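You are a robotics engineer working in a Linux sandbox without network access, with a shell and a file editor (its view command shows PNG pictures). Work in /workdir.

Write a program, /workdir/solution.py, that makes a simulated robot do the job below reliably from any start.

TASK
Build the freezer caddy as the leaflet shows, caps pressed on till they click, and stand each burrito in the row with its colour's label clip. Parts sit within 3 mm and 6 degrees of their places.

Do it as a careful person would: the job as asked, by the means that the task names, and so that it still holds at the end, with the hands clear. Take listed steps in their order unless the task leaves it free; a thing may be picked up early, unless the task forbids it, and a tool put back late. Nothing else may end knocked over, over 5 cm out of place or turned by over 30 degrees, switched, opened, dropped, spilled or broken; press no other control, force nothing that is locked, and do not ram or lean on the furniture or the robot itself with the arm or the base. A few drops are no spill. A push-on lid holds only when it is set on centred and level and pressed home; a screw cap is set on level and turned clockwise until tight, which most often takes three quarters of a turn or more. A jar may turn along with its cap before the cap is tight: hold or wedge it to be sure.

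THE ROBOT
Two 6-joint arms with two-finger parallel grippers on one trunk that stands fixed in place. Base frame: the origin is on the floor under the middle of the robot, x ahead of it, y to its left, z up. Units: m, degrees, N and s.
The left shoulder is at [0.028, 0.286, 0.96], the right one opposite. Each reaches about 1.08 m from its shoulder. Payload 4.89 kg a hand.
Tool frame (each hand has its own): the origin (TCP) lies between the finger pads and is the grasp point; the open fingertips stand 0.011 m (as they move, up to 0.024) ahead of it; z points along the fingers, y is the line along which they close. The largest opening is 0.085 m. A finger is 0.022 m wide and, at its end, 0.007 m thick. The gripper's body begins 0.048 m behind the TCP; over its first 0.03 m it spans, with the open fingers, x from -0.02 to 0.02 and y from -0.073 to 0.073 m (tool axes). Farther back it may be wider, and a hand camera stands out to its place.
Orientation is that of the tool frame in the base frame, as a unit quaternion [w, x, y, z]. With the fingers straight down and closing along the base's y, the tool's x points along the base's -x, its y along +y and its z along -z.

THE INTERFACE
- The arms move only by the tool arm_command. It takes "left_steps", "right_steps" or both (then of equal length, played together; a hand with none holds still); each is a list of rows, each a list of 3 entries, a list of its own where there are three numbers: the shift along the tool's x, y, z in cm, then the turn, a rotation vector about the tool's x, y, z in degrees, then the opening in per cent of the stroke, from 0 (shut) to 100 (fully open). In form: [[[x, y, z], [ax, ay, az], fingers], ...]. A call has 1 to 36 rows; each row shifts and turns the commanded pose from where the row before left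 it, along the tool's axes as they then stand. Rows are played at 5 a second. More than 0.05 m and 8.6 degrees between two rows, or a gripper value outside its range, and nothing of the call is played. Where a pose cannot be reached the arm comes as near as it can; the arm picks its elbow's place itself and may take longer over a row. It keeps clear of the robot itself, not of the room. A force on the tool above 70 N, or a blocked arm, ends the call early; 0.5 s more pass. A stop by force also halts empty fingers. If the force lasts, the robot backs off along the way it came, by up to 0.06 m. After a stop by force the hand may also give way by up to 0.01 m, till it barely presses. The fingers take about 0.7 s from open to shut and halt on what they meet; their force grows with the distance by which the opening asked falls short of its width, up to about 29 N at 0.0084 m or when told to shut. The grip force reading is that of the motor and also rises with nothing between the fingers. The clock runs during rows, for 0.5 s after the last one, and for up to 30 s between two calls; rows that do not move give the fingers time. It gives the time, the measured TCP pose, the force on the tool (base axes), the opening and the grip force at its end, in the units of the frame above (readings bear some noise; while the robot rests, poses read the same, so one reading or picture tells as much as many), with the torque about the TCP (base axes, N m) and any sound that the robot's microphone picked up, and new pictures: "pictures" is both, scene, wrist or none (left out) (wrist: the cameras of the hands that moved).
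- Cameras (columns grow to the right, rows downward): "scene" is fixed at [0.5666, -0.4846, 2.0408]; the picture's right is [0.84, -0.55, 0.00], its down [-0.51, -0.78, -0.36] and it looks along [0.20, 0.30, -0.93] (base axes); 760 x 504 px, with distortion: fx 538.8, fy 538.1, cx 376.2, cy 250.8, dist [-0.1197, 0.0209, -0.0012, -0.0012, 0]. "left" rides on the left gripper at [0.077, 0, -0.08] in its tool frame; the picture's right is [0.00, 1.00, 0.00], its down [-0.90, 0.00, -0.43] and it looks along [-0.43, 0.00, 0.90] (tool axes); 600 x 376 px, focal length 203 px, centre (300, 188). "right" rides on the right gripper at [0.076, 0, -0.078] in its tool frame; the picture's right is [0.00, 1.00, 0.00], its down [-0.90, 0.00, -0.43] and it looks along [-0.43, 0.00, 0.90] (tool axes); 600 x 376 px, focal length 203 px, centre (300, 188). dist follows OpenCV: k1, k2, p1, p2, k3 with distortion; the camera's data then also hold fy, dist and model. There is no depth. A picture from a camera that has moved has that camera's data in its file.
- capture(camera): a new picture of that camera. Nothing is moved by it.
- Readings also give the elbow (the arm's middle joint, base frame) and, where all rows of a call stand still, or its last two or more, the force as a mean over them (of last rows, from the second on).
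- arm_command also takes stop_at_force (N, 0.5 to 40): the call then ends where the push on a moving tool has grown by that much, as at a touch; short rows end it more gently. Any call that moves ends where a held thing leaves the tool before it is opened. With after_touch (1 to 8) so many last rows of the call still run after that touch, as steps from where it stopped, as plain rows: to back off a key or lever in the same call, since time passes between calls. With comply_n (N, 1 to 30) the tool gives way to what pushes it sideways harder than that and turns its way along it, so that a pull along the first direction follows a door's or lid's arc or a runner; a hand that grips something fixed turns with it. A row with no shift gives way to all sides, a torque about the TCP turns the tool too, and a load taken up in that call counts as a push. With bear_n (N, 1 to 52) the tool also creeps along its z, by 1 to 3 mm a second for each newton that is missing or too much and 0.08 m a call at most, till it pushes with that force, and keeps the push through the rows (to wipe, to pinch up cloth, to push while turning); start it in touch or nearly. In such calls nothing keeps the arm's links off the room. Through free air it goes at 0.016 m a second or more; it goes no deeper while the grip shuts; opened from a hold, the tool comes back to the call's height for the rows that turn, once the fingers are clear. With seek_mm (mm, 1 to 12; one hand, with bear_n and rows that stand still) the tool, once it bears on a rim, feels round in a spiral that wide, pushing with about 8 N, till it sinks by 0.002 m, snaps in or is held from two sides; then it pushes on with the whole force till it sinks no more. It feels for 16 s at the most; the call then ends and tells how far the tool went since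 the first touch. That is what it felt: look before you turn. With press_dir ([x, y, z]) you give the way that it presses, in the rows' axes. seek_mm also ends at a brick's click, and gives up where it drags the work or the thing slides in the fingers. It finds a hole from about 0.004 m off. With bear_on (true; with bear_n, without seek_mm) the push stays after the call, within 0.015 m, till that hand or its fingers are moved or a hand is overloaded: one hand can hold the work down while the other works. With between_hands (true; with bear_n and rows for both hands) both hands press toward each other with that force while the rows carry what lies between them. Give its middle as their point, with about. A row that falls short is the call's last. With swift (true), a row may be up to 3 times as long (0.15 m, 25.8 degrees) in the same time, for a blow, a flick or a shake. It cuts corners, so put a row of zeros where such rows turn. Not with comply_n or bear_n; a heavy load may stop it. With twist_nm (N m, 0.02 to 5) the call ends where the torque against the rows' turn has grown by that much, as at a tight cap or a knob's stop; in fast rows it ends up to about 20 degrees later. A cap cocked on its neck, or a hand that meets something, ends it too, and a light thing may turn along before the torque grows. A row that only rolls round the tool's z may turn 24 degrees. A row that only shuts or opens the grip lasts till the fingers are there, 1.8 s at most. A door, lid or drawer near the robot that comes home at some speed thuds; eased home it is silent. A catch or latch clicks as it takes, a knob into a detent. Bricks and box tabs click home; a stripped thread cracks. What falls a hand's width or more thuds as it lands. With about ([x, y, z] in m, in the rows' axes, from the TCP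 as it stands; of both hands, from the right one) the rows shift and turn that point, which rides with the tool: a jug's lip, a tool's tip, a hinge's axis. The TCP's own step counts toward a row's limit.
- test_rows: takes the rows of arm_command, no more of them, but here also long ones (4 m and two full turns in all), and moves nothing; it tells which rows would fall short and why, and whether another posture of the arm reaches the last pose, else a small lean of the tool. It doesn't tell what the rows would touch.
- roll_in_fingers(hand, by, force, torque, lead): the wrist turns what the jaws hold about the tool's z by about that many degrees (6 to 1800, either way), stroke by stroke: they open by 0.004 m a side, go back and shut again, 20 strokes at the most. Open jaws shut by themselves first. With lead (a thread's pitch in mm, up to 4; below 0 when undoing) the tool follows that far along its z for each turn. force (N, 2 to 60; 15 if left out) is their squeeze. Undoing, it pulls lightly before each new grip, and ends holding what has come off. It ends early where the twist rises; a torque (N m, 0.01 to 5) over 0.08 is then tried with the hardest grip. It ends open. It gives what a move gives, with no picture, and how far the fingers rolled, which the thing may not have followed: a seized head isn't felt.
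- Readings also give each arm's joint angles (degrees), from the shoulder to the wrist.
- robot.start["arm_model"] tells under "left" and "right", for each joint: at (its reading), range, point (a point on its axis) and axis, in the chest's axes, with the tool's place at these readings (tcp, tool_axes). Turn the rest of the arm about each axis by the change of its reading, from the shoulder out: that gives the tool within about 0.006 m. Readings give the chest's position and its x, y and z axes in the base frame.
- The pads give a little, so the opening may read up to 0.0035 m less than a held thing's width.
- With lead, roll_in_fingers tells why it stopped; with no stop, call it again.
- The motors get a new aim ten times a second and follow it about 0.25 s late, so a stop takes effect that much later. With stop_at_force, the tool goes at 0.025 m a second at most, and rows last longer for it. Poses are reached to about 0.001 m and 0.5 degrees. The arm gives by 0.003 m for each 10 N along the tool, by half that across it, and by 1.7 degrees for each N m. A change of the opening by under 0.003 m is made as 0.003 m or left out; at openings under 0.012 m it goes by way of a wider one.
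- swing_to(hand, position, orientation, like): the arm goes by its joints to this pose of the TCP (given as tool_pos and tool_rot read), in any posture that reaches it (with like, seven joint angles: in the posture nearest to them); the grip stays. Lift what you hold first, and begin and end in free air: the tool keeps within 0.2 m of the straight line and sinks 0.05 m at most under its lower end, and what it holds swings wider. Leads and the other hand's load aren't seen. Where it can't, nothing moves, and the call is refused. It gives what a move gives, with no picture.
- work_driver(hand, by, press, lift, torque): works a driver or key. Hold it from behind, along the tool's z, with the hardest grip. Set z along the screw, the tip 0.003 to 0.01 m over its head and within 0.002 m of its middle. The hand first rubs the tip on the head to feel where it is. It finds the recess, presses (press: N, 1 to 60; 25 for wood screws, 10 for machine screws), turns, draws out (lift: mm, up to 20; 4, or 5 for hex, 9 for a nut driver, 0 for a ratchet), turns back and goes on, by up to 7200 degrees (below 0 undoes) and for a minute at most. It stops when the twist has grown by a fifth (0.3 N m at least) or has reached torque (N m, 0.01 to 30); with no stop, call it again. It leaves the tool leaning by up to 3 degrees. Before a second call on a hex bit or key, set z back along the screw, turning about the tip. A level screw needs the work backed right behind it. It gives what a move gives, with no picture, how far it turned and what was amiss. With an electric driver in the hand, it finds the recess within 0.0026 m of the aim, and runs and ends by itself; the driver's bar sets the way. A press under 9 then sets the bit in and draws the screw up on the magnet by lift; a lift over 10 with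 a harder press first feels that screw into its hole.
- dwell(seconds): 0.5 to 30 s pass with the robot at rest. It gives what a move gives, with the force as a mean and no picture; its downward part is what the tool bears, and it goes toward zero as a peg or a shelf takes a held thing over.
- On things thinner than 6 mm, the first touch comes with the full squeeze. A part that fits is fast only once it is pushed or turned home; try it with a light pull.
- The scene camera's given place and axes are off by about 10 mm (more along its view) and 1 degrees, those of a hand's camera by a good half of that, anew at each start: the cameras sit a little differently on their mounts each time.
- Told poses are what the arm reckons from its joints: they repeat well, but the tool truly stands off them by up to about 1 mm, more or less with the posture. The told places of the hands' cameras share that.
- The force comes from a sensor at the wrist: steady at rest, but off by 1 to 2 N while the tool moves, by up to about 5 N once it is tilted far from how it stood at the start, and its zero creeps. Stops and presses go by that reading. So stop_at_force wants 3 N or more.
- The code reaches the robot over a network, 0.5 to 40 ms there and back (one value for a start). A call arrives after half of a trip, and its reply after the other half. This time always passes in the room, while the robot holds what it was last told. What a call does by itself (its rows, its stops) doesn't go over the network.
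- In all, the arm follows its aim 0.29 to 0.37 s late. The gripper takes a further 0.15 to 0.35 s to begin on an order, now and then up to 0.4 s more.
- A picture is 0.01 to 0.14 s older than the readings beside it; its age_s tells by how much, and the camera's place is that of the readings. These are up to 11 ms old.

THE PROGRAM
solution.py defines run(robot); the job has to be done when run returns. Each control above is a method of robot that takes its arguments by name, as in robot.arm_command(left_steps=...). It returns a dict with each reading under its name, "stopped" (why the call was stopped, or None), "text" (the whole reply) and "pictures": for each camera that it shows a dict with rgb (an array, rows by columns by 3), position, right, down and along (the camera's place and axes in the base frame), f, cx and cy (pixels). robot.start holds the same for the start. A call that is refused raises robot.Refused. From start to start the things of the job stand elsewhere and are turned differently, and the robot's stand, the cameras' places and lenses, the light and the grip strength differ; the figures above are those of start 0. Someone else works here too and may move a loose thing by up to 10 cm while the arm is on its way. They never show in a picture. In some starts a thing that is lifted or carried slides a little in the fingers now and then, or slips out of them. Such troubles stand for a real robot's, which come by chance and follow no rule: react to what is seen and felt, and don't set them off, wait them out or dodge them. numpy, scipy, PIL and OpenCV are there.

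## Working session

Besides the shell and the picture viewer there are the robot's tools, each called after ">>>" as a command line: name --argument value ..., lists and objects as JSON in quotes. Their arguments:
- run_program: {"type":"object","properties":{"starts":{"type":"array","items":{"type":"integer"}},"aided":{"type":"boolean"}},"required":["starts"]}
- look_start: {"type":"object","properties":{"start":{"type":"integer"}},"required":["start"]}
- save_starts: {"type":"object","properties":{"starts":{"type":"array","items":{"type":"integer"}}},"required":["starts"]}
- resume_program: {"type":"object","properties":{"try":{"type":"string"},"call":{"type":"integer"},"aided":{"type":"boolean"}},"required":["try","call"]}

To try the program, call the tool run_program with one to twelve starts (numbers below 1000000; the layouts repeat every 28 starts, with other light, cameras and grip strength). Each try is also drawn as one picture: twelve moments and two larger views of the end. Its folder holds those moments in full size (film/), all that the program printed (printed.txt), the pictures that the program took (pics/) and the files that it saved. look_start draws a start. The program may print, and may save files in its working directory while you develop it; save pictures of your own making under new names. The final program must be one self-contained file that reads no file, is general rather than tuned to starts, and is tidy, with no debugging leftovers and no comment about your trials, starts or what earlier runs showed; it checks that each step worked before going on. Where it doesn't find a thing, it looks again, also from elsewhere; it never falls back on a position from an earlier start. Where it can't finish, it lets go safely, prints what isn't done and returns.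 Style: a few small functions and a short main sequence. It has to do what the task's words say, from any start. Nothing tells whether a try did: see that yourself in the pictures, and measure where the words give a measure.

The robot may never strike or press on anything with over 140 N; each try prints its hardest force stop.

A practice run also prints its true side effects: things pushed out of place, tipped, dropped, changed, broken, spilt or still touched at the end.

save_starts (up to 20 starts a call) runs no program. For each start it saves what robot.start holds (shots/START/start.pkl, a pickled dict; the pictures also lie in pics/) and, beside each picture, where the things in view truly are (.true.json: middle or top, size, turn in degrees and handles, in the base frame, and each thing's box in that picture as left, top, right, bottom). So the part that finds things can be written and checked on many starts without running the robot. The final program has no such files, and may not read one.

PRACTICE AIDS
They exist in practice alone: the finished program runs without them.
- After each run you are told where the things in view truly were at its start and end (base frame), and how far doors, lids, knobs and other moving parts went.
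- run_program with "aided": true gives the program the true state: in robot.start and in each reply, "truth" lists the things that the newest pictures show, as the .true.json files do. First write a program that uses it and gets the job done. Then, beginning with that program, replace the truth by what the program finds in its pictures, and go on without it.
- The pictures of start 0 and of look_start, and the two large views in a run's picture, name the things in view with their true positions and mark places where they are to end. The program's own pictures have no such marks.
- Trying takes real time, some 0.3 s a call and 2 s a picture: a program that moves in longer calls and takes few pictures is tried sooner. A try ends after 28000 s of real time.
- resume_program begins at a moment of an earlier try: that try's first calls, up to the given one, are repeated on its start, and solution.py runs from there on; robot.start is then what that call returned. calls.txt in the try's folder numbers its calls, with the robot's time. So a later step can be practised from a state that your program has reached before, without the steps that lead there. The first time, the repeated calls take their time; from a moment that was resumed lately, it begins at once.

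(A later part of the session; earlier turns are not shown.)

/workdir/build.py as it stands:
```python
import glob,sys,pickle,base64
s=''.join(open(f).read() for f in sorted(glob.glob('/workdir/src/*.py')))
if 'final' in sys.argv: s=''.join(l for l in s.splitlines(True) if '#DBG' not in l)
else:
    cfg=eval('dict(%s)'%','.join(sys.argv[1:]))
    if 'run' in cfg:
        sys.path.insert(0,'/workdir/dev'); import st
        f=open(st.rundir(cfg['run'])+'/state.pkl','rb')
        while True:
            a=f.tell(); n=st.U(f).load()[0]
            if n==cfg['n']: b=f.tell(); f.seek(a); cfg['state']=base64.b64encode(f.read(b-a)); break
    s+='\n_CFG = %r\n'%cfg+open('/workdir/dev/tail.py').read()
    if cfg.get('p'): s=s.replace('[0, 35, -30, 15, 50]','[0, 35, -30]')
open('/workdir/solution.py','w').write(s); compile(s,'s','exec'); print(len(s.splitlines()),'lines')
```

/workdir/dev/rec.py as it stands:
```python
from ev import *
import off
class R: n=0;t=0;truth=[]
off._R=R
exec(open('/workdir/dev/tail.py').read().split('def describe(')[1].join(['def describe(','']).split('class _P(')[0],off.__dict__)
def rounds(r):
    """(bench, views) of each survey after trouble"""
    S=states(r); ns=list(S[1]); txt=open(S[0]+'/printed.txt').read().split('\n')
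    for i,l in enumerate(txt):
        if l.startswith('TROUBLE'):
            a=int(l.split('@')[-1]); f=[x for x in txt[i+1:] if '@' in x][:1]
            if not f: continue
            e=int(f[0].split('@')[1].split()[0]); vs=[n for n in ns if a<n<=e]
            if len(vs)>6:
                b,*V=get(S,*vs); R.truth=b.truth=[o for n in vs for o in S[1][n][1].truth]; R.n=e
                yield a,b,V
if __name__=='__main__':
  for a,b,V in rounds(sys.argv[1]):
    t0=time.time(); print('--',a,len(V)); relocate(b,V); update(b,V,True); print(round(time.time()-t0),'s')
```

```bash
cd /workdir; cat src/h_*.py; cat dev/tail.py; cat dev/odd.sh dev/log.sh
```

```text
# ---------------------------------------------------------------- handling

def follow_part(bench, hold, part):
    """Look at the part with the hand that is about to grasp it; returns the hold for where it is now."""
    before, local = part.pose, part.local
    match = refit([bench.look(arm) for arm in (hold.arm, part.holder) if arm], part, bench.things, (8, 5, 3, 2))
    print("   before grasp", round(match, 2), offset(before, part.pose).round(1))  #DBG
    if match < MATCH:
        part.local = local
    if match < TRACE:
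        raise Trouble(f"the {part.shape.name} is not where it was")
    motion = part.pose @ inv(before)
    return hold._replace(tool=motion @ hold.tool, away=motion @ hold.away, above=motion @ hold.above)


def close_in(bench, hold, part):
    """Bring the fingers round a part and shut them; returns the hold as it was made."""
    arm, grasp = hold.arm, hold.grasp
    arm.grip(min(arm.opening, grasp.opening))
    bench.travel(arm, hold.away)
    arm.grip(grasp.opening)
    hold = follow_part(bench, hold, part)
    try:
        arm.move([hold.away, hold.tool], step=4, stop_at_force=6)
        if not within(hold.tool, follow_part(bench, hold, part).tool, 6 + part.shape.rounding / 4, 10):
            raise Trouble(f"the {part.shape.name} has moved")
        arm.settle(hold.tool)
        arm.grip(0)
        print("   gripped", round(arm.gap, 1), offset(hold.tool, arm.pose).round(1), arm.force)  #DBG
        if not -3.5 < arm.gap - grasp.width < 7:
            raise Trouble(f"the {part.shape.name} was not grasped")
    except Trouble:
        arm.grip(grasp.opening)
        arm.follow([hold.away], step=15)
        raise
    part.local, part.holder, arm.grasp, arm.sag = inv(grasp.pose), arm, grasp, part.shape.sag
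    return hold


def take(bench, hold, part):
    """Grasp a part and lift it clear, unless it is in hand already."""
    if not part.holder:
        bench.stand_by(bench.other(hold.arm))
        hold.arm.move([close_in(bench, hold, part).above], step=10)


def post_lookout(bench, hold):
    """Bring the free hand's camera to where it sees the held part over its place."""
    arm, lookout = hold.arm, bench.other(hold.arm)
    sweep = [link for tool in (hold.tool, hold.away) for link in arm.body(arm.posture(tool), hold.grasp.opening)]
    target = (2 * hold.pose + bench.base.pose)[:3, 3] / 3 + [0, 0, 20]
    for distance, tilt, side in product((260, 320, 400), (55, 45), (45, 30, 60, 15)):
        pose = lookout.looking(target, bench.site @ pointing(90 - lookout.side * side, tilt), distance)
        if lookout.reaches(pose) and bench.margin(lookout, pose, sweep) > 25:
            print("   lookout", distance, tilt, side)  #DBG
            return bench.travel(lookout, pose)


def inspect(bench, arm, part, tight, starts, loose):
    """Refit the caddy and a part to both hands' pictures; returns how well the part matches.

    Small errors are allowed for first, then a caddy that was pushed, then a part that is far off."""
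    views, base = (bench.look(arm), bench.look(bench.other(arm))), bench.base
    sights = list(product(views, {base, part, *bench.built()}))
    frames = {base: [1.5, 1.5, 0.7, 0, 0, 0.7], part: tight, views[1]: [1.2, 1.2, 1.2, 0.2, 0.2, 0.2]}
    before = [frame.local for frame in frames]  #DBG
    match = fit(sights, bench.things, frames)
    pushed = reconsider(bench, views, base, match[base], [base.local], [6, 6, 0, 0, 0, 3])
    if reconsider(bench, views, part, match[part], starts, loose) or pushed:
        print("   (reconsidered)", pushed, round(match[base], 2), round(match[part], 2))  #DBG
        match = fit(sights, bench.things, frames)
    print("   inspect @%d" % views[0].n, round(match[bench.base], 2), round(match[part], 2), *[offset(b, f.local).round(1) for b, f in zip(before, frames)][:2], truth_error(bench, part))  #DBG
    if match[base] < MATCH * 0.7:
        raise Trouble("the caddy is not where it was")
    return match[part]


def find_in_hand(bench, arm, part):
    """See how the held part sits in the fingers, where it may have slid or swung; returns how well it matches."""
    swing, twist = 6 if part.shape.radius > 40 else 0.4, 4 if part.shape.rounding > 10 else 0.3
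    starts = [inv(arm.pose) @ shift(z=-slide) @ arm.pose @ turn(y=swing * angle) @ part.local
              for slide, angle in product((0, 8, 16, 24), (0, 1.7, -1.7))]
    return inspect(bench, arm, part, [2, 0.3, 1, 0.2, 0.4, 0.2], starts, [5, 0.3, 5, 0.3, swing, twist])


def lower(arm, part, tool, goal):
    """Push the held part straight down; tells whether it went home."""
    if part.shape is CAP:
        arm.follow([shift(z=-18) @ tool, tool], step=3, stop_at_force=20)
        return "snap" in arm.heard
    arm.follow([shift(z=-4) @ tool, tool], step=2, stop_at_force=4.5)
    return not arm.stopped or (part.pose - goal)[2, 3] < (8 if part.shape.radius > 40 else 4.5)


def let_go(hold, part, local, holder=None):
    """Open the fingers and draw them back."""
    arm = hold.arm
    arm.grip(hold.grasp.opening)
    part.local, part.holder = local, holder
    arm.move([arm.pose @ inv(hold.tool) @ hold.away], step=10)


def check_seat(bench, arm, part):
    """See that a part has stayed in its place after the fingers left it."""
    seat, play = part.local, 3 if part.shape.rounding > 10 else 1
    match = inspect(bench, arm, part, [play, play, 0.7, play, play, 1],
                    [shift(z=lift) @ seat for lift in (0, 8, 16)], [play, play, 4, play, play, 1])
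    if part.shape is not CAP and (match < TRACE or (part.local - seat)[2, 3] > 3 + 2 * play):
        part.attach(None)
        raise Trouble(f"the {part.shape.name} did not stay in its place")
    part.local = part.local if play > 1 else seat


def insert(bench, hold, part, goal):
    """Lower the held part into the caddy, trying a little to each side while it meets a rim."""
    arm, base = hold.arm, bench.base
    release, hover = inv(base.pose) @ hold.pose, shift(z=(hold.above - hold.tool)[2, 3])
    bench.travel(arm, arm.drawn_in(shift(z=arm.sag) @ hold.above))
    post_lookout(bench, hold)
    for x, y in part.shape.offsets:
        match = find_in_hand(bench, arm, part)
        tool = base.pose @ release @ shift(x, y) @ inv(part.local)
        if match < (MATCH if x or y else 0) or not within(inv(arm.grasp.pose), part.local, 45, 25):
            raise Trouble(f"the {part.shape.name} sits badly in the fingers")
        arm.settle(hover @ tool)
        home = lower(arm, part, tool, base.pose @ goal)
        print("   lowered" if home else "   JAMMED", (x, y), bool(arm.stopped), arm.heard, offset(tool, arm.pose).round(1), arm.force, round(arm.gap, 1))  #DBG
        if home:
            break
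        arm.move([hover @ tool], step=10)
    else:
        raise Trouble(f"the {part.shape.name} does not go home")
    let_go(hold, part, shift(z=(goal - release)[2, 3]) @ release, base)
    check_seat(bench, arm, part)


def free_spots(bench, part):
    """Other poses in which a part could rest, the handiest first."""
    shape, obstacles = part.shape, bench.without(part)[1:]
    if shape in PANELS:
        return bench.free_slots()

    def cost(place):
        space = min(thing.shape.distance(placed(inv(thing.pose) @ place, np.array([[0, 0, 20]])))[0] for thing in obstacles)
        return place[0, 3] + norm((place - part.pose)[:2, 3]) + 6 * max(shape.radius + 60 - space, 0)

    places = sorted((bench.site @ shift(x, y) for x in range(-440, 441, 40) for y in range(-120, 121, 40)), key=cost)
    spots = (place @ turn(z=yaw) @ rest for place, rest, yaw in product(places[:24:2], shape.rests, range(0, 360, 30)))
    return (spot for spot in spots if clearance([Thing(shape, spot)], obstacles) > 15 and not within(spot, part.pose, 30, 20))


def check_spot(bench, arm, part):
    """See that a part is where it was left."""
    before = part.pose  #DBG
    match = refit([bench.look(arm)], part, bench.things, (14, 10, 6, 4, 2))
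    print("   left at", round(match, 2), offset(before, part.pose).round(1), truth_error(bench, part))  #DBG
    if match < MATCH:
        raise Trouble(f"the {part.shape.name} did not stay where it was put")


def put_down(bench, hold, part):
    arm = hold.arm
    bench.travel(arm, arm.drawn_in(shift(z=arm.sag) @ hold.above))
    arm.follow([hold.above, shift(z=-15) @ hold.tool], step=2, stop_at_force=4.5)
    let_go(hold, part, hold.pose)
    check_spot(bench, arm, part)


def set_aside(bench, part, goal=None):
    """Move a part to a free spot, if asked to one from where it can be taken to a goal. Tells whether there is one."""
    shape, obstacles = part.shape, bench.without(part)
    takes = pickups(part, bench.arms, obstacles, shape.skews)

    def plans():
        for spot in free_spots(bench, part):
            then = [] if goal is None else direct(shape, pickups(Thing(shape, spot), bench.arms, obstacles), goal, obstacles, shape.drops)
            now = then is not None and direct(shape, takes, spot, obstacles)
            if now:
                yield [*now, *then]

    plan = min(islice(plans(), 6), key=total_cost, default=None)
    if plan:
        print("MOVE", shape.name, describe(bench, part), "to", describe(bench, Thing(shape, plan[1].pose)), *map(describe_hold, plan))  #DBG
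        take(bench, plan[0], part)
        put_down(bench, plan[1], part)
    return bool(plan)


def hand_over(bench, part, goal):
    """Pass a part from one hand to the other, into a grasp that suits its goal. Tells whether there is a way."""
    obstacles = bench.without(part)
    places = [placed(bench.site, np.array(place)) for place in product((-200, 0, 200), (-50,), (120, 170, 220))]
    plan = relay(part.shape, pickups(part, bench.arms, obstacles, part.shape.skews), goal, bench.arms, places, obstacles)
    if plan:
        print("PASS", part.shape.name, describe(bench, part), *map(describe_hold, plan), (inv(bench.site) @ plan[1].pose)[:3, 3])  #DBG
        first, give, receive = plan
        take(bench, first, part)
        bench.stand_by(receive.arm)
        bench.travel(give.arm, give.tool)
        close_in(bench, receive, part)
        give.arm.grip(give.grasp.opening)
        give.arm.move([give.away], step=10)
        bench.stand_by(give.arm)
    return bool(plan)


def drag(bench, part):
    """Slide a part out into the open with the fingertips pressed on it. Tells whether there is a way."""
    plan = not part.holder and haul(part, bench.site, bench.arms, bench.without(part))
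    if plan:
        arm, tool, way = plan
        print("DRAG", part.shape.name, describe(bench, part), way @ bench.site[:3, :3], arm.name, arm.posture(tool).round())  #DBG
        bench.stand_by(bench.other(arm))
        arm.grip(0)
        bench.travel(arm, shift(z=40) @ tool)
        arm.follow([shift(z=-10) @ tool], step=2, stop_at_force=3.5)
        print("   touched", offset(tool, arm.pose).round(1), arm.force)  #DBG
        arm.follow([shift(*way) @ arm.pose], step=7, bear_n=4, press_dir=list(-tool[2, :3]))
        print("   dragged", offset(shift(*way) @ tool, arm.pose).round(1), arm.force)  #DBG
        arm.move([shift(z=40) @ shift(*way) @ tool], step=10)
        part.local = shift(*way) @ part.pose
        check_spot(bench, arm, part)
    return bool(plan)


def advance(bench, shape, goal):
    """Put a part of this shape into its place, or else where that can be done next."""
    target, loose = bench.base.pose @ goal, bench.loose(shape)
    parts = bench.loads() or [part for part in loose if part.askew] or loose
    if not parts:
        raise Trouble(f"no {shape.name} is in sight")
    for skews in ((0,), [skew for skew in shape.skews if abs(skew) <= 10]):
        plans = {part: direct(shape, pickups(part, bench.arms, bench.without(part), skews), target,
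                              bench.without(part), shape.drops) for part in parts}
        part = min(filter(plans.get, parts), key=lambda part: total_cost(plans[part]), default=None)
        if part:
            print(shape.name, describe(bench, part), *map(describe_hold, plans[part]))  #DBG
            take(bench, plans[part][0], part)
            return insert(bench, plans[part][1], part, goal)
    ways = (hand_over, set_aside) if shape in PANELS else (set_aside, hand_over)
    if not (any(way(bench, part, target) for way in ways for part in parts) or any(drag(bench, part) for part in parts)):
        raise Trouble(f"the {shape.name} is out of reach")


def recover(bench, side):
    """After trouble: feel what the hands still hold, lift them clear and look over everything again.

    A part other than a panel is then put down, to be grasped afresh."""
    for arm in bench.arms:
        for part in bench.held_by(arm):
            arm.sag = part.shape.sag * 2
            if not arm.still_holds():
                bench.things.remove(part)
        if bench.held_by(arm) or bench.margin(arm, arm.pose) < 8:
            arm.follow([shift(z=60) @ arm.pose], step=5, stop_at_force=8)
    views = look_round(bench, AROUND_BASE + OVER_COUNTER, side)
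    relocate(bench, views)
    found = update(bench, views, anyhow=True)
    for thing in found:
        views += look_round(bench, CLOSE_UP, side, (inv(bench.site) @ thing.pose)[:3, 3])
    update(bench, views, anyhow=True, doubted=found)
    for part in bench.loads():
        if part.shape not in PANELS:
            set_aside(bench, part)


def install(bench, shape, goal):
    """Work at one step until its part is in place."""
    trouble, sides = None, [0, 35, -30, 15, 50]
    for _ in range(12):
        try:
            if trouble:
                recover(bench, sides.pop(0))
            if not bench.filled(goal):
                advance(bench, shape, goal)
            if bench.filled(goal):
                return
            trouble = None
        except Trouble as error:
            print("TROUBLE", error, "@%d" % _R.n)  #DBG
            trouble = error
            if not sides:
                break
    raise trouble or Trouble(f"the {shape.name} is out of reach")


def withdraw(bench):
    """Put down whatever is still in hand and move the arms clear."""
    for part in bench.loads():
        with suppress(Trouble):
            set_aside(bench, part)
    for arm in bench.arms:
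        with suppress(Trouble):
            for part in bench.held_by(arm):
                arm.follow([shift(z=-300) @ arm.pose], step=4, stop_at_force=5)
                arm.grip(arm.grasp.opening)
                part.attach(None)
                arm.follow([arm.pose @ shift(z=-60)], step=10)
            bench.stand_by(arm)


def run(robot):
    bench = Bench(robot)
    try:
        update(bench, find_base(bench) + look_round(bench, OVER_COUNTER))
        for shape, goal in STEPS:
            install(bench, shape, goal)
    except Trouble as trouble:
        missing = [shape.name for shape, goal in STEPS if not bench.filled(goal)]
        print(f"Stopped, as {trouble}. Not in place: {', '.join(missing)}.")
    withdraw(bench)


# ---- development helpers
import pickle as _pickle, time as _time, traceback as _tb, io as _io
np.set_printoptions(suppress=True, linewidth=200, precision=2)
class _Rec:
    def __init__(s, robot): s.r, s.n, s.start, s.Refused, s.truth, s.t = robot, 0, robot.start, robot.Refused, {}, 0; s.note(robot.start)
    def note(s, r):
        s.t = r.get('time_s', s.t)
        for p in (r.get('pictures') or {}).values(): p['n'] = s.n
        if r.get('truth') is not None: s.truth = r['truth']
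        if r.get('heard') and r['heard'] != 'snap': print('   HEARD', r['heard'], 'call', s.n)
        if r.get('stopped') and 'as much as was asked' not in r['stopped']: print('   STOPPED', r['stopped'], 'call', s.n)
        odd = [l for l in r.get('text', '').split('\n') if l and 'joints allow' not in l and not l.startswith(('left_', 'right_', 'chest', 'time', 'heard', 'stopped', 'picture'))]
        if odd and 'time_s' in r and s.n: print('   TEXT', odd, s.n)
        return r
    def arm_command(s, **k):
        s.n += 1
        if _D.get('now') and _D['now'][0] == _D.get('phase'):
            key = [a for a in k if a.endswith('_steps')][0]; rows = k[key]
            if rows[0][2] == 0 and len(rows) > 2:
                cut = max(int(_D['now'][1] * (len(rows) - 2 if _D['phase'] != 'lower' else 8)), 0); gap = (_B[0].arms[key[0] == 'r'].gap + 9) / .85
                tail = (rows[cut:cut + 3] + [[[0, 0, 0], [0, 0, 0], 0]] * 6)[:6]
                k = {key: rows[:cut][:30] + [[a, b, gap] for a, b, _ in tail]}
                r = s.note(s.r.arm_command(**k)); s.n += 1
                print('INJECT', _D.pop('now'), 'row', cut, 'of', len(rows), 'at', (inv(_B[0].site) @ np.r_[np.multiply(r[key[:-5] + 'tool_pos'], 1000), 1])[:3].round(), '@%d' % s.n)
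                r = s.note(s.r.arm_command(**{key: [[[0, 0, 0], [0, 0, 0], 0]] * 6})); r['stopped'] = 'the held thing left the tool'
                return r
        return s.note(s.r.arm_command(**k))
    def capture(s, **k): s.n += 1; return s.note(s.r.capture(**k))
    def dwell(s, **k): s.n += 1; return s.note(s.r.dwell(**k))
def describe(bench, t):
    P = inv(bench.site) @ t.pose
    up = int(np.argmax(abs(P[2, :3]))); ax = 0 if up == 2 or 'burr' not in t.shape.name else 2
    return '@%d t%d (%.0f %.0f %.0f up%s%s yaw %.0f) %s' % (_R.n, _R.t, *P[:3, 3], '+-'[int(P[2, up] < 0)], 'xyz'[up], np.degrees(np.arctan2(P[1, ax], P[0, ax])), truth_error(bench, t))
def describe_hold(h):
    p = h.arm.posture(h.tool)
    return '[%s c%.0f t%.0f r%.0f e%.0f s%.0f o%.0f g(%.0f %.0f)]' % (h.arm.name[0].upper(), h.cost, np.degrees(np.arccos(min(1, -h.tool[2, 2]))), np.degrees(np.arcsin(h.tool[2, 1])), p[2], p[5], h.grasp.opening, h.grasp.pose[0, 3], h.grasp.pose[2, 3])
def truth_error(bench, t):
    c = [o for o in _R.truth if o['name'].split()[-1] == t.shape.name.split()[-1]]
    if not c: return ''
    o = min(c, key=lambda o: norm(np.multiply(o['centre'], 1000) - t.pose[:3, 3]))
    return 'TRUE%s tilt %s' % (((np.multiply(o['centre'], 1000) - t.pose[:3, 3]) @ bench.site[:3, :3]).round(1), o.get('tilt'))
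class _P(_pickle.Pickler):
    def persistent_id(s, o):
        if isinstance(o, type) and o.__name__ in ('Thing', 'Frame', 'View', 'Arm', 'Bench', 'Grasp', 'Hold'): return ('global', o.__name__)
        if isinstance(o, Shape):
            n = [k for k, v in globals().items() if v is o]
            return ('global', n[0]) if n else ('fingers', [g for g in range(-2, 90) if fingers(g) is o][0])
        if isinstance(o, _Rec): return ('none',)
        if isinstance(o, np.ndarray) and o.size > 20000: return ('none',)
_vi = View.__init__
def _vinit(self, arm, picture, *a):
    _vi(self, arm, picture, *a); self.n, self.arm = picture['n'], arm
    if _B[0] is not None:
        with open('state.pkl', 'ab') as f: _B[0].truth = _R.truth; _P(f).dump((self.n, self, _B[0]))
View.__init__ = _vinit
_B = [None]; _bi = Bench.__init__
def _binit(self, robot): _bi(self, robot); _B[0] = self
Bench.__init__ = _binit
_D = {}
def _phased(f, name):
    def g(*a, **k):
        old = _D.get('phase'); _D['phase'] = name if name != 'carry' or a[0].held_by(a[1]) else None
        try: return f(*a, **k)
        finally: _D['phase'] = old
    return g
Bench.travel, take, lower = _phased(Bench.travel, 'carry'), _phased(take, 'lift'), _phased(lower, 'lower')
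_install = install
def install(bench, shape, goal):
    i = [g is goal for _, g in STEPS].index(True)
    if i > _CFG.get('last', 99): return
    rng = np.random.default_rng([_R.seed, i, _CFG.get('seed', 0)]); _D.pop('now', None)
    if i in _CFG.get('drops', {}): _D['now'] = _CFG['drops'][i]
    elif rng.random() < _CFG.get('p', 0): _D['now'] = (str(rng.choice(['carry', 'lower', 'lift'], p=[.8, .1, .1])), round(rng.random(), 2))
    try: _install(bench, shape, goal)
    except Trouble as t:
        print('FAILED', i, shape.name, t, '@%d' % _R.n); _D['fails'] = _D.get('fails', 0) + 1
        if not _CFG.get('p') or _D['fails'] > 1 or bench.loads(): raise
def _resume(robot):
    import base64
    class U(_pickle.Unpickler):
        def persistent_load(s, p): return None if p[0] == 'none' else fingers(p[1]) if p[0] == 'fingers' else globals()[p[1]]
    b = _B[0] = U(_io.BytesIO(base64.b64decode(_CFG['state']))).load()[2]; b.robot = robot
    for a in b.arms: a.robot = robot; a.read(robot.start)
    try:
        if _CFG.get('recover'): recover(b, 0)
        for shape, goal in STEPS: install(b, shape, goal)
    except Trouble as t: print('Stopped', t)
    withdraw(b)
_run = _resume if 'state' in _CFG else run
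def run(robot):
    global _R
    _R = _Rec(robot); _R.n = _CFG.get('n', 0); _R.seed = int(abs(robot.start['left_tool_pos'][0] * 1e4 + robot.start['right_tool_pos'][1] * 1e7)); t0 = _time.process_time()
    try: _run(_R)
    except Exception: print(_tb.format_exc())
    for i in range(2): print('.' * 1 + ' ' * 1500 + '.')
    print('END calls', _R.n, 'time', _R.t, 'cpu', round(_time.process_time() - t0))
#!/bin/bash
for r in "$@"; do echo "== $r"; grep -v "^\.\|TEXT\|lookout" $(ls -d /workdir/runs/*$r | tail -1)/printed.txt | grep -E "TROUBLE|JAMMED|MOVE|PASS|DRAG|dragged|touched|left at|doubted|again|NOT found|Stopped|FAILED|Traceback|Error|INJECT|STOPPED" | grep -v "slipped out\|doubted" | sed -e 's/  */ /g' -e 's/\[ /[/g' -e 's/ \]/]/g' -e 's/-0\. /0 /g' -e 's/\. / /g' -e 's/\.]/]/g' -e 's/ t[0-9]* (/ (/g' -e 's/found again/F/' -e 's/\[\([0-9.]*\) [0-9. ]*\] \(askew \)\?@/\1 \2@/' -e 's/stopped in row/row/' -e 's/; the commanded.*one//' -e 's/ of [0-9]* at/ at/' | awk '/JAMMED/{j++; if(j>1) next} !/JAMMED/{if(j>1) print "  x" j; j=0} {k=$1 $2 $3; if($1=="F" && k==pk && $0 ~ /TRUE\[-?0/) next; pk=k; print}' | cut -c1-${W:-120} | head -${N:-45}; done
#!/bin/bash
grep -v "^\.\|TEXT\|lookout\|  found" $(ls -d /workdir/runs/*$1 | tail -1)/printed.txt | sed -e 's/  */ /g' -e 's/\[ /[/g' -e 's/ \]/]/g' -e 's/-0\. /0 /g' -e 's/-0\.]/0]/g' -e 's/\. / /g' -e 's/\.]/]/g'
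```

```bash
cd /workdir; python build.py; cd dev; export OMP_NUM_THREADS=1; (timeout 280 python t54.py 0 2>&1 | tail -30 | cut -c1-200) & (timeout 280 python t13.py 15 17 18 2>&1 | tail -40 | cut -c1-170); wait
```

```text
1523 lines
15 23 [0.49 0.81 0.75] 25 rr62 rr74 sp84 sp81 ep76 ep77 ld72 sd81 sd79 rb74 rb73 rb82 gb73(-1 -0 0|3) gb78 gb73 rc76 top+16 gc60 cc93 cc91 cc93 cc92
Traceback (most recent call last):
  File "/workdir/dev/t13.py", line 19, in <module>
    t0=time.time(); b,vs,qs=world(k); TT=true_things(k)
                            ~~~~~^^^
  File "/workdir/dev/t13.py", line 11, in world
    arms,V=load(k); b=Bench(FakeRobot(k)); b.arms=list(arms.values())
           ~~~~^^^
  File "/workdir/dev/off.py", line 16, in load
    L=pickle.load(open(LOGS[k],'rb')); arms={n:Arm(FakeRobot(k),n) for n in ('left','right')}; V=[]
                       ~~~~^^^
KeyError: 17
0 68 ROUTE green burrito [[353.0, -46.0, 39.0], [-56.0, 21.0, 202.0]] zmax 251.0 ymin -46.0
    MOVE green burrito (423 145 lying) to (400 80 lying) [R c121 t47 r-15 e20 s75 o82] [R c27 t45 r0 e56 s57 o52] [R c37 t60 r-0 e63 s-129 o52] [R c21 t30 r0 e53 s-44 o52]
```

```bash
cd /workdir/dev; export OMP_NUM_THREADS=1; (timeout 280 python t13.py 18 22 23 2>&1 | tail -40 | cut -c1-190) & (timeout 280 python rec.py 019_start19 2>&1 | tail -20 | cut -c1-170); wait
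```

```text
18 24 [0.36 0.83 0.67] 25 rr80 rr76 sp87 sp83 ep72 ep68 ld78 sd84 sd79 rb84 rb72 rb80 gb77 gb68 gb76(1 0 -0|4) rc89 gc88 top-63 cc94 cc96 cc96 cc95
22 22 [0.52 0.8  0.71] 25 rr70 rr73 sp89 sp84 ep79 ep79 ld85 sd88 sd84 rb80 rb85 rb83 gb90 gb91(0 0 -1|3) gb88 rc78 top-151 gc82 cc100 cc100 cc100 cc100
23 23 [0.54 0.82 0.78] 25 rr63 rr69 sp86 sp82 ep80 ep74 ld85 sd86 sd86 rb79 rb85 rb79 gb82 gb80 gb84(0 -0 0|3) rc76 top+1 gc68(-2 0 0|-6) cc80 cc92 cc87 cc86
  found again cap [0.56 0.55 0.51 0.5 ]  @963 t0 (157 -13 16 up-z yaw 160) 
16 s
-- 1031 14
  caddy 0.78 [ 6.3 -5.9 -0.4  0.   0.   1.4] [ -4.6 -34.7   0.4   0.    0.  -14.5]
  found again red clip [0.83 0.75 0.74 0.73]  @1063 t0 (-17 -154 5 up+y yaw -163) TRUE[ 0.2 -0.8  0. ] tilt 90
17 s
-- 1134 14
  caddy 0.78 [ 3.4 -6.6 -0.5  0.   0.   1.4] [ -4.7 -34.7   0.5   0.    0.  -14.5]
  NOT found again green clip [0.27 0.25 0.21 0.16]  @1166 t0 (9 19 74 up+z yaw -14) TRUE[ -5.5 -27.  -56.5] tilt 90
17 s
-- 1166 14
  caddy 0.78 [-190.3  -84.8   -0.5    0.     0.    57.8] [ -4.5 -34.5   0.5   0.    0.  -14.5]
  doubted cap @1200 t0 (-123 -49 8 up+z yaw 82) 
  NOT found again green clip [0.28 0.28 0.28 0.28] askew @1200 t0 (7 -12 27 up-z yaw -114) TRUE[ -3.3   4.4 -10.4] tilt 90
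  found again cap [0.44 0.41 0.32 0.31]  @1200 t0 (-123 -49 8 up+z yaw -20) 
23 s
-- 1215 14
  caddy 0.77 [-0.2 -4.8 -0.1  0.   0.  -0.4] [ -4.6 -34.4   0.1   0.    0.  -14.5]
  NOT found again green clip [0.62 0.23 0.19 0.17] askew @1248 t0 (6 -7 29 up+x yaw -97) TRUE[ -2.   -0.2 -12.1] tilt 90
17 s
```

>>> run_program --starts '[0,18,19,2,27,22]' --aided true

```text
start 0: the program ran to its end; ended at 1479 s after 544 calls; force stops 0; side effects: none; picture: runs/020_start0/film.png
truly, at the start (base frame, m): caddy base middle [0.81, -0.026, 0.951], turned -72.0 degrees; side panel middle [0.723, 0.182, 0.948], turned -72.0 degrees; end panel middle [0.627, 0.152, 0.948], turned -72.0 degrees; short divider middle [0.82, -0.267, 0.948], turned -66.0 degrees; side panel middle [0.77, 0.198, 0.948], turned -72.0 degrees; end panel middle [0.675, 0.167, 0.948], turned -72.0 degrees; short divider middle [0.865, -0.246, 0.948], turned -66.0 degrees; long divider middle [0.911, -0.225, 0.948], turned -66.0 degrees; label clip middle [0.723, -0.158, 0.927], turned 28.0 degrees; frozen burrito middle [0.58, 0.289, 0.931], turned 14.0 degrees; frozen burrito middle [0.646, 0.336, 0.931], turned 19.0 degrees; frozen burrito middle [0.74, 0.394, 0.931], turned 41.0 degrees; label clip middle [0.723, -0.326, 0.927], turned -66.0 degrees; frozen burrito middle [0.82, -0.444, 0.931], turned 19.0 degrees; frozen burrito middle [0.887, -0.416, 0.931], turned -161.0 degrees; frozen burrito middle [1.077, -0.383, 0.931], turned 177.0 degrees
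truly, at the end (base frame, m): caddy base middle [0.81, -0.026, 0.951], turned -73.0 degrees; side panel middle [0.864, -0.01, 0.952], turned -73.0 degrees; end panel middle [0.834, -0.106, 0.952], turned -163.0 degrees; short divider middle [0.801, 0.001, 0.952], turned 17.0 degrees; side panel middle [0.756, -0.042, 0.952], turned -73.0 degrees; end panel middle [0.785, 0.054, 0.952], turned 17.0 degrees; short divider middle [0.818, -0.053, 0.952], turned 17.0 degrees; long divider middle [0.81, -0.026, 0.952], turned -73.0 degrees; label clip middle [0.756, -0.043, 0.983], turned 107.0 degrees; frozen burrito middle [0.783, -0.037, 0.977], turned -29.0 degrees; frozen burrito middle [0.768, 0.02, 0.977], turned -28.0 degrees; frozen burrito middle [0.799, -0.089, 0.977], turned 16.0 degrees; label clip middle [0.864, -0.011, 0.983], turned -73.0 degrees; frozen burrito middle [0.834, -0.017, 0.977], turned 61.0 degrees; frozen burrito middle [0.821, 0.036, 0.977], turned 17.0 degrees; frozen burrito middle [0.852, -0.071, 0.977], turned -29.0 degrees
                                                                                                                                                                                                                                                                                                                                                                                                                                                                                                                                                                                                                                                                                                                                                                                                                                                                                                                                                                                                 .
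.                                                                                                                                                                                                                                                                                                                                                                                                                                                                                                                                                                                                                                                                                                                                                                                                                                                                                                                                                                                                                                                                                                                                                                                                                                                                                                                                                                                                                                                                                                                                                            .
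END calls 544 time 1478.7 cpu 211

start 18: the program ran to its end; ended at 1661 s after 608 calls; force stops 0; side effects: none; picture: runs/020_start18/film.png
truly, at the start (base frame, m): caddy base middle [0.843, 0.005, 0.951], turned -69.0 degrees; side panel middle [0.758, 0.218, 0.948], turned -72.0 degrees; end panel middle [0.663, 0.187, 0.948], turned -72.0 degrees; short divider middle [0.848, -0.226, 0.948], turned -72.0 degrees; side panel middle [0.806, 0.233, 0.948], turned -72.0 degrees; end panel middle [0.71, 0.203, 0.948], turned -72.0 degrees; short divider middle [0.896, -0.211, 0.948], turned -72.0 degrees; long divider middle [0.943, -0.195, 0.948], turned -72.0 degrees; label clip middle [0.714, -0.147, 0.927], turned -82.0 degrees; frozen burrito middle [0.62, 0.326, 0.931], turned 15.0 degrees; frozen burrito middle [0.681, 0.372, 0.931], turned 19.0 degrees; frozen burrito middle [0.891, 0.366, 0.931], turned -7.0 degrees; label clip middle [0.771, -0.323, 0.915], turned -152.0 degrees; frozen burrito middle [0.859, -0.423, 0.931], turned 12.0 degrees; frozen burrito middle [0.923, -0.38, 0.931], turned -161.0 degrees; frozen burrito middle [1.039, -0.314, 0.931], turned -147.0 degrees
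truly, at the end (base frame, m): caddy base middle [0.843, 0.005, 0.951], turned -69.0 degrees; side panel middle [0.896, 0.025, 0.952], turned -69.0 degrees; end panel middle [0.873, -0.074, 0.952], turned -159.0 degrees; short divider middle [0.833, 0.03, 0.952], turned 21.0 degrees; side panel middle [0.792, -0.016, 0.952], turned 111.0 degrees; end panel middle [0.813, 0.082, 0.952], turned 21.0 degrees; short divider middle [0.853, -0.022, 0.952], turned 21.0 degrees; long divider middle [0.843, 0.004, 0.952], turned 111.0 degrees; label clip middle [0.791, -0.015, 0.983], turned -69.0 degrees; frozen burrito middle [0.838, -0.058, 0.977], turned 21.0 degrees; frozen burrito middle [0.817, -0.005, 0.977], turned -24.0 degrees; frozen burrito middle [0.798, 0.045, 0.977], turned -39.0 degrees; label clip middle [0.896, 0.025, 0.983], turned -69.0 degrees; frozen burrito middle [0.87, 0.016, 0.977], turned 66.0 degrees; frozen burrito middle [0.85, 0.067, 0.977], turned 21.0 degrees; frozen burrito middle [0.89, -0.038, 0.977], turned 66.0 degrees
                                                                                                                                                                                                                                                                                                                                                                                                                                                                                                                                                                                                                                                                                                                                                                                                                                                                                                                                                                                                 .
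.                                                                                                                                                                                                                                                                                                                                                                                                                                                                                                                                                                                                                                                                                                                                                                                                                                                                                                                                                                                                                                                                                                                                                                                                                                                                                                                                                                                                                                                                                                                                                            .
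END calls 608 time 1660.8 cpu 197

start 19: the program ran to its end; ended at 1646 s after 629 calls; force stops 0; side effects: none; picture: runs/020_start19/film.png
truly, at the start (base frame, m): caddy base middle [0.846, 0.08, 0.951], turned -72.0 degrees; side panel middle [0.758, 0.288, 0.948], turned -72.0 degrees; end panel middle [0.663, 0.258, 0.948], turned -72.0 degrees; short divider middle [0.848, -0.155, 0.948], turned -72.0 degrees; side panel middle [0.806, 0.304, 0.948], turned -72.0 degrees; end panel middle [0.71, 0.273, 0.948], turned -72.0 degrees; short divider middle [0.896, -0.14, 0.948], turned -72.0 degrees; long divider middle [0.943, -0.125, 0.948], turned -72.0 degrees; label clip middle [0.728, -0.089, 0.927], turned 6.0 degrees; frozen burrito middle [0.613, 0.401, 0.931], turned 8.0 degrees; frozen burrito middle [0.681, 0.442, 0.931], turned 19.0 degrees; frozen burrito middle [0.767, 0.479, 0.931], turned 32.0 degrees; label clip middle [0.703, -0.03, 0.927], turned 176.0 degrees; frozen burrito middle [0.857, -0.344, 0.931], turned 14.0 degrees; frozen burrito middle [0.923, -0.31, 0.931], turned -161.0 degrees; frozen burrito middle [1.051, -0.287, 0.931], turned -149.0 degrees
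truly, at the end (base frame, m): caddy base middle [0.847, 0.078, 0.951], turned -73.0 degrees; side panel middle [0.901, 0.095, 0.952], turned -73.0 degrees; end panel middle [0.872, -0.002, 0.952], turned -163.0 degrees; short divider middle [0.839, 0.105, 0.952], turned 17.0 degrees; side panel middle [0.793, 0.062, 0.952], turned -73.0 degrees; end panel middle [0.822, 0.158, 0.952], turned 17.0 degrees; short divider middle [0.856, 0.052, 0.952], turned 17.0 degrees; long divider middle [0.847, 0.078, 0.952], turned -73.0 degrees; label clip middle [0.794, 0.062, 0.983], turned -73.0 degrees; frozen burrito middle [0.803, 0.121, 0.977], turned -25.0 degrees; frozen burrito middle [0.823, 0.069, 0.977], turned -28.0 degrees; frozen burrito middle [0.838, 0.017, 0.977], turned 17.0 degrees; label clip middle [0.902, 0.094, 0.983], turned 107.0 degrees; frozen burrito middle [0.874, 0.085, 0.977], turned 48.0 degrees; frozen burrito middle [0.858, 0.142, 0.977], turned 32.0 degrees; frozen burrito middle [0.889, 0.032, 0.977], turned 59.0 degrees
                                                                                                                                                                                                                                                                                                                                                                                                                                                                                                                                                                                                                                                                                                                                                                                                                                                                                                                                                                                                 .
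.                                                                                                                                                                                                                                                                                                                                                                                                                                                                                                                                                                                                                                                                                                                                                                                                                                                                                                                                                                                                                                                                                                                                                                                                                                                                                                                                                                                                                                                                                                                                                            .
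END calls 629 time 1645.5 cpu 210

start 2: the program ran to its end; ended at 2029 s after 677 calls; force stops 0; side effects: none; picture: runs/020_start2/film.png
truly, at the start (base frame, m): caddy base middle [0.81, 0.045, 0.951], turned -72.0 degrees; side panel middle [0.723, 0.253, 0.948], turned -72.0 degrees; end panel middle [0.627, 0.223, 0.948], turned -72.0 degrees; short divider middle [0.813, -0.191, 0.948], turned -72.0 degrees; side panel middle [0.77, 0.268, 0.948], turned -72.0 degrees; end panel middle [0.675, 0.238, 0.948], turned -72.0 degrees; short divider middle [0.86, -0.175, 0.948], turned -72.0 degrees; long divider middle [0.908, -0.16, 0.948], turned -72.0 degrees; label clip middle [0.75, -0.307, 0.927], turned -4.0 degrees; frozen burrito middle [0.573, 0.384, 0.931], turned 14.0 degrees; frozen burrito middle [0.646, 0.407, 0.931], turned 19.0 degrees; frozen burrito middle [0.875, 0.396, 0.931], turned 13.0 degrees; label clip middle [0.719, -0.141, 0.927], turned 109.0 degrees; frozen burrito middle [0.825, -0.385, 0.931], turned 14.0 degrees; frozen burrito middle [0.887, -0.345, 0.931], turned -161.0 degrees; frozen burrito middle [1.031, -0.298, 0.931], turned -177.0 degrees
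truly, at the end (base frame, m): caddy base middle [0.81, 0.045, 0.951], turned -72.0 degrees; side panel middle [0.864, 0.063, 0.952], turned -72.0 degrees; end panel middle [0.836, -0.035, 0.952], turned -162.0 degrees; short divider middle [0.802, 0.072, 0.952], turned 18.0 degrees; side panel middle [0.756, 0.028, 0.952], turned -72.0 degrees; end panel middle [0.785, 0.125, 0.952], turned 18.0 degrees; short divider middle [0.819, 0.019, 0.952], turned 18.0 degrees; long divider middle [0.811, 0.045, 0.952], turned -72.0 degrees; label clip middle [0.756, 0.027, 0.983], turned 108.0 degrees; frozen burrito middle [0.801, -0.016, 0.977], turned 18.0 degrees; frozen burrito middle [0.765, 0.087, 0.977], turned -26.0 degrees; frozen burrito middle [0.786, 0.035, 0.977], turned -27.0 degrees; label clip middle [0.864, 0.062, 0.983], turned 108.0 degrees; frozen burrito middle [0.823, 0.108, 0.977], turned 33.0 degrees; frozen burrito middle [0.836, 0.055, 0.977], turned 62.0 degrees; frozen burrito middle [0.854, 0.0, 0.977], turned 62.0 degrees
                                                                                                                                                                                                                                                                                                                                                                                                                                                                                                                                                                                                                                                                                                                                                                                                                                                                                                                                                                                                 .
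.                                                                                                                                                                                                                                                                                                                                                                                                                                                                                                                                                                                                                                                                                                                                                                                                                                                                                                                                                                                                                                                                                                                                                                                                                                                                                                                                                                                                                                                                                                                                                            .
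END calls 677 time 2029.5 cpu 283

start 27: the program ran to its end; ended at 1371 s after 428 calls; force stops 0; side effects: none; picture: runs/020_start27/film.png
truly, at the start (base frame, m): caddy base middle [0.81, 0.045, 0.951], turned -72.0 degrees; side panel middle [0.723, 0.253, 0.948], turned -72.0 degrees; end panel middle [0.627, 0.223, 0.948], turned -72.0 degrees; short divider middle [0.813, -0.191, 0.948], turned -72.0 degrees; side panel middle [0.77, 0.268, 0.948], turned -72.0 degrees; end panel middle [0.675, 0.238, 0.948], turned -72.0 degrees; short divider middle [0.86, -0.175, 0.948], turned -72.0 degrees; long divider middle [0.908, -0.16, 0.948], turned -72.0 degrees; label clip middle [0.682, -0.1, 0.927], turned -140.0 degrees; frozen burrito middle [0.573, 0.384, 0.931], turned 14.0 degrees; frozen burrito middle [0.646, 0.407, 0.931], turned 19.0 degrees; frozen burrito middle [0.795, 0.439, 0.931], turned 48.0 degrees; label clip middle [0.974, -0.103, 0.927], turned 157.0 degrees; frozen burrito middle [0.817, -0.377, 0.931], turned 7.0 degrees; frozen burrito middle [0.887, -0.345, 0.931], turned -161.0 degrees; frozen burrito middle [1.094, -0.287, 0.931], turned 176.0 degrees
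truly, at the end (base frame, m): caddy base middle [0.809, 0.044, 0.951], turned -73.0 degrees; side panel middle [0.863, 0.061, 0.952], turned -73.0 degrees; end panel middle [0.834, -0.036, 0.952], turned -163.0 degrees; short divider middle [0.801, 0.071, 0.952], turned 17.0 degrees; side panel middle [0.755, 0.028, 0.952], turned -73.0 degrees; end panel middle [0.784, 0.124, 0.952], turned 17.0 degrees; short divider middle [0.817, 0.017, 0.952], turned 17.0 degrees; long divider middle [0.809, 0.044, 0.952], turned -73.0 degrees; label clip middle [0.682, -0.1, 0.927], turned -140.0 degrees; frozen burrito middle [0.573, 0.384, 0.931], turned 14.0 degrees; frozen burrito middle [0.646, 0.407, 0.931], turned 19.0 degrees; frozen burrito middle [0.795, 0.439, 0.931], turned 48.0 degrees; label clip middle [0.974, -0.103, 0.927], turned 157.0 degrees; frozen burrito middle [0.817, -0.377, 0.931], turned 7.0 degrees; frozen burrito middle [0.887, -0.345, 0.931], turned -161.0 degrees; frozen burrito middle [1.094, -0.287, 0.931], turned 176.0 degrees
                                                                                                                                                                                                                                                                                                                                                                                                                                                                                                                                                                                                                                                                                                                                                                                                                                                                                                                                                                                                 .
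.                                                                                                                                                                                                                                                                                                                                                                                                                                                                                                                                                                                                                                                                                                                                                                                                                                                                                                                                                                                                                                                                                                                                                                                                                                                                                                                                                                                                                                                                                                                                                            .
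END calls 428 time 1371.3 cpu 711

start 22: the program ran to its end; ended at 1170 s after 448 calls; force stops 0; side effects: none; picture: runs/020_start22/film.png
truly, at the start (base frame, m): caddy base middle [0.81, 0.045, 0.951], turned -72.0 degrees; side panel middle [0.723, 0.253, 0.948], turned -72.0 degrees; end panel middle [0.627, 0.222, 0.948], turned -72.0 degrees; short divider middle [0.813, -0.191, 0.948], turned -72.0 degrees; side panel middle [0.77, 0.268, 0.948], turned -72.0 degrees; end panel middle [0.675, 0.238, 0.948], turned -72.0 degrees; short divider middle [0.86, -0.175, 0.948], turned -72.0 degrees; long divider middle [0.908, -0.16, 0.948], turned -72.0 degrees; label clip middle [0.932, -0.087, 0.915], turned -59.0 degrees; frozen burrito middle [0.574, 0.384, 0.931], turned 14.0 degrees; frozen burrito middle [0.646, 0.407, 0.931], turned 19.0 degrees; frozen burrito middle [0.808, 0.474, 0.931], turned 14.0 degrees; label clip middle [0.75, -0.234, 0.935], turned 99.0 degrees; frozen burrito middle [0.815, -0.368, 0.931], turned 13.0 degrees; frozen burrito middle [0.887, -0.345, 0.931], turned -161.0 degrees; frozen burrito middle [1.093, -0.286, 0.931], turned -143.0 degrees
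truly, at the end (base frame, m): caddy base middle [0.81, 0.045, 0.951], turned -72.0 degrees; side panel middle [0.864, 0.062, 0.952], turned -72.0 degrees; end panel middle [0.835, -0.035, 0.952], turned -162.0 degrees; short divider middle [0.801, 0.072, 0.952], turned 18.0 degrees; side panel middle [0.757, 0.028, 0.952], turned -72.0 degrees; end panel middle [0.784, 0.125, 0.952], turned 18.0 degrees; short divider middle [0.818, 0.019, 0.952], turned 18.0 degrees; long divider middle [0.809, 0.045, 0.952], turned -72.0 degrees; label clip middle [0.757, 0.028, 0.983], turned 107.0 degrees; frozen burrito middle [0.803, -0.017, 0.977], turned 18.0 degrees; frozen burrito middle [0.768, 0.088, 0.977], turned -42.0 degrees; frozen burrito middle [0.784, 0.037, 0.977], turned -27.0 degrees; label clip middle [0.864, 0.062, 0.983], turned 108.0 degrees; frozen burrito middle [0.822, 0.108, 0.977], turned 33.0 degrees; frozen burrito middle [0.837, 0.052, 0.977], turned 64.0 degrees; frozen burrito middle [0.85, 0.001, 0.977], turned 72.0 degrees
                                                                                                                                                                                                                                                                                                                                                                                                                                                                                                                                                                                                                                                                                                                                                                                                                                                                                                                                                                                                 .
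.                                                                                                                                                                                                                                                                                                                                                                                                                                                                                                                                                                                                                                                                                                                                                                                                                                                                                                                                                                                                                                                                                                                                                                                                                                                                                                                                                                                                                                                                                                                                                            .
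END calls 448 time 1169.8 cpu 134
```

```bash
cd /workdir; dev/odd.sh 020_start{0,18,19,2,27,22}
```

```text
== 020_start0
 JAMMED (0, 0.0) True [-7.1 0.4 -13.1 -0.2 0 -0.1] [0.4 1.2 -0.1] 3.9
  x2
 STOPPED row 7 (right hand): the held thing left the tool call 183
 F long divider 0.83 askew @219 (212 20 34 up-y yaw -148) TRUE[-1 -0.3 -0.2] tilt 90
PASS long divider @238 (211 20 34 up-y yaw -148) TRUE[-0.9 -0.5 -0.3] tilt 90 [R c9 t1 r0 e33 s-45 o76 g(-0 0)] [R c317 
MOVE green burrito @507 (420 149 21 up+y yaw -16) TRUE[-1 0.7 0] tilt 90 to @507 (400 80 21 up+x yaw -60) TRUE[19.3 70.2
 left at 0.9 [0 11.1 -7.6 11.2 0 0] TRUE[-0.9 1 0] tilt 90
== 020_start18
 STOPPED row 11 (left hand): the held thing left the tool call 74
 F side panel 0.86 askew @107 (-114 -20 25 up+y yaw -174) TRUE[-0.3 0.2 -1] tilt 89
PASS side panel @125 (-114 -20 25 up-y yaw 6) TRUE[-0.2 0.2 -0.7] tilt 89 [L c23 t8 r-3 e59 s132 o76 g(40 0)] [L c325 t6
 JAMMED (0, 0.0) True [-0.4 -0.2 -59.2 0.2 -0.1 -0.3] [1.1 -0.3 0.1] 4.0
PASS long divider @259 (216 17 38 up+z yaw -3) TRUE[-0.7 0 0] tilt 0 [R c48 t45 r0 e21 s102 o27 g(-17 23)] [R c277 t39 r
TROUBLE the long divider has moved @279
PASS long divider @313 (258 36 270 up+x yaw 90) TRUE[0.1 0.6 1.2] tilt 71 [R c0 t25 r0 e20 s18 o27 g(-17 23)] [R c277 t3
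MOVE green clip @445 (271 -190 5 up+y yaw 97) TRUE[1.8 0.7 0] tilt 90 to @445 (40 -120 5 up-y yaw -120) TRUE[-46.6 58.8 
 left at 0.94 [-0.6 0 -0.5 0 0.1 -0] TRUE[0.6 -0.7 0] tilt 90
== 020_start19
 STOPPED row 3 (left hand): the held thing left the tool call 92
 F end panel 0.76 @125 (-225 -78 38 up+z yaw 0) TRUE[0.2 -0.6 0] tilt 0
 JAMMED (0, 0.0) True [-20.3 0.7 -28.9 0.2 -0.2 0.1] [1.8 1.2 0.5] 3.9
  x12
TROUBLE the cap does not go home @371
MOVE cap @404 (-412 -71 247 up+z yaw 72) to @404 (-320 0 8 up+z yaw 75) [L c0 t0 r0 e71 s-16 o38 g(-8 21)] [L c13 t20 r0
 left at 1.0 [2.9 -0.7 0 0 0 0.2] 
 JAMMED (0, 0.0) True [-0.2 0.5 -11.7 -0.3 0 -0] [-0.2 0.3 1.6] 9.7
== 020_start2
 JAMMED (0, 0.0) True [-9.8 0.4 -34.9 0.1 -0.1 0.2] [2.3 0.7 -0.2] 4.1
TROUBLE the green clip has moved @311
TROUBLE the green clip has moved @352
TROUBLE the green clip has moved @391
TROUBLE the green clip has moved @431
TROUBLE the red burrito is not where it was @511
 F red burrito 0.84 @543 (-376 10 21 up+y yaw 176) TRUE[-0.3 0.4 0] tilt 90
MOVE green burrito @644 (397 110 21 up+y yaw -11) TRUE[-0.2 0.3 0] tilt 90 to @644 (400 80 21 up+x yaw -60) TRUE[-3.3 30
 left at 0.84 [0 3.4 -7.3 2.6 0 -0] TRUE[-0.9 0.5 0] tilt 90
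== 020_start27
TROUBLE the cap is out of reach @255
TROUBLE the cap is out of reach @289
TROUBLE the cap is out of reach @323
TROUBLE the cap is out of reach @359
TROUBLE the cap is out of reach @393
TROUBLE the cap is out of reach @426
FAILED 10 cap the cap is out of reach @426
Stopped, as the cap is out of reach Not in place: cap, red clip, green clip, red burrito, red burrito, red burrito, gree
== 020_start22
```

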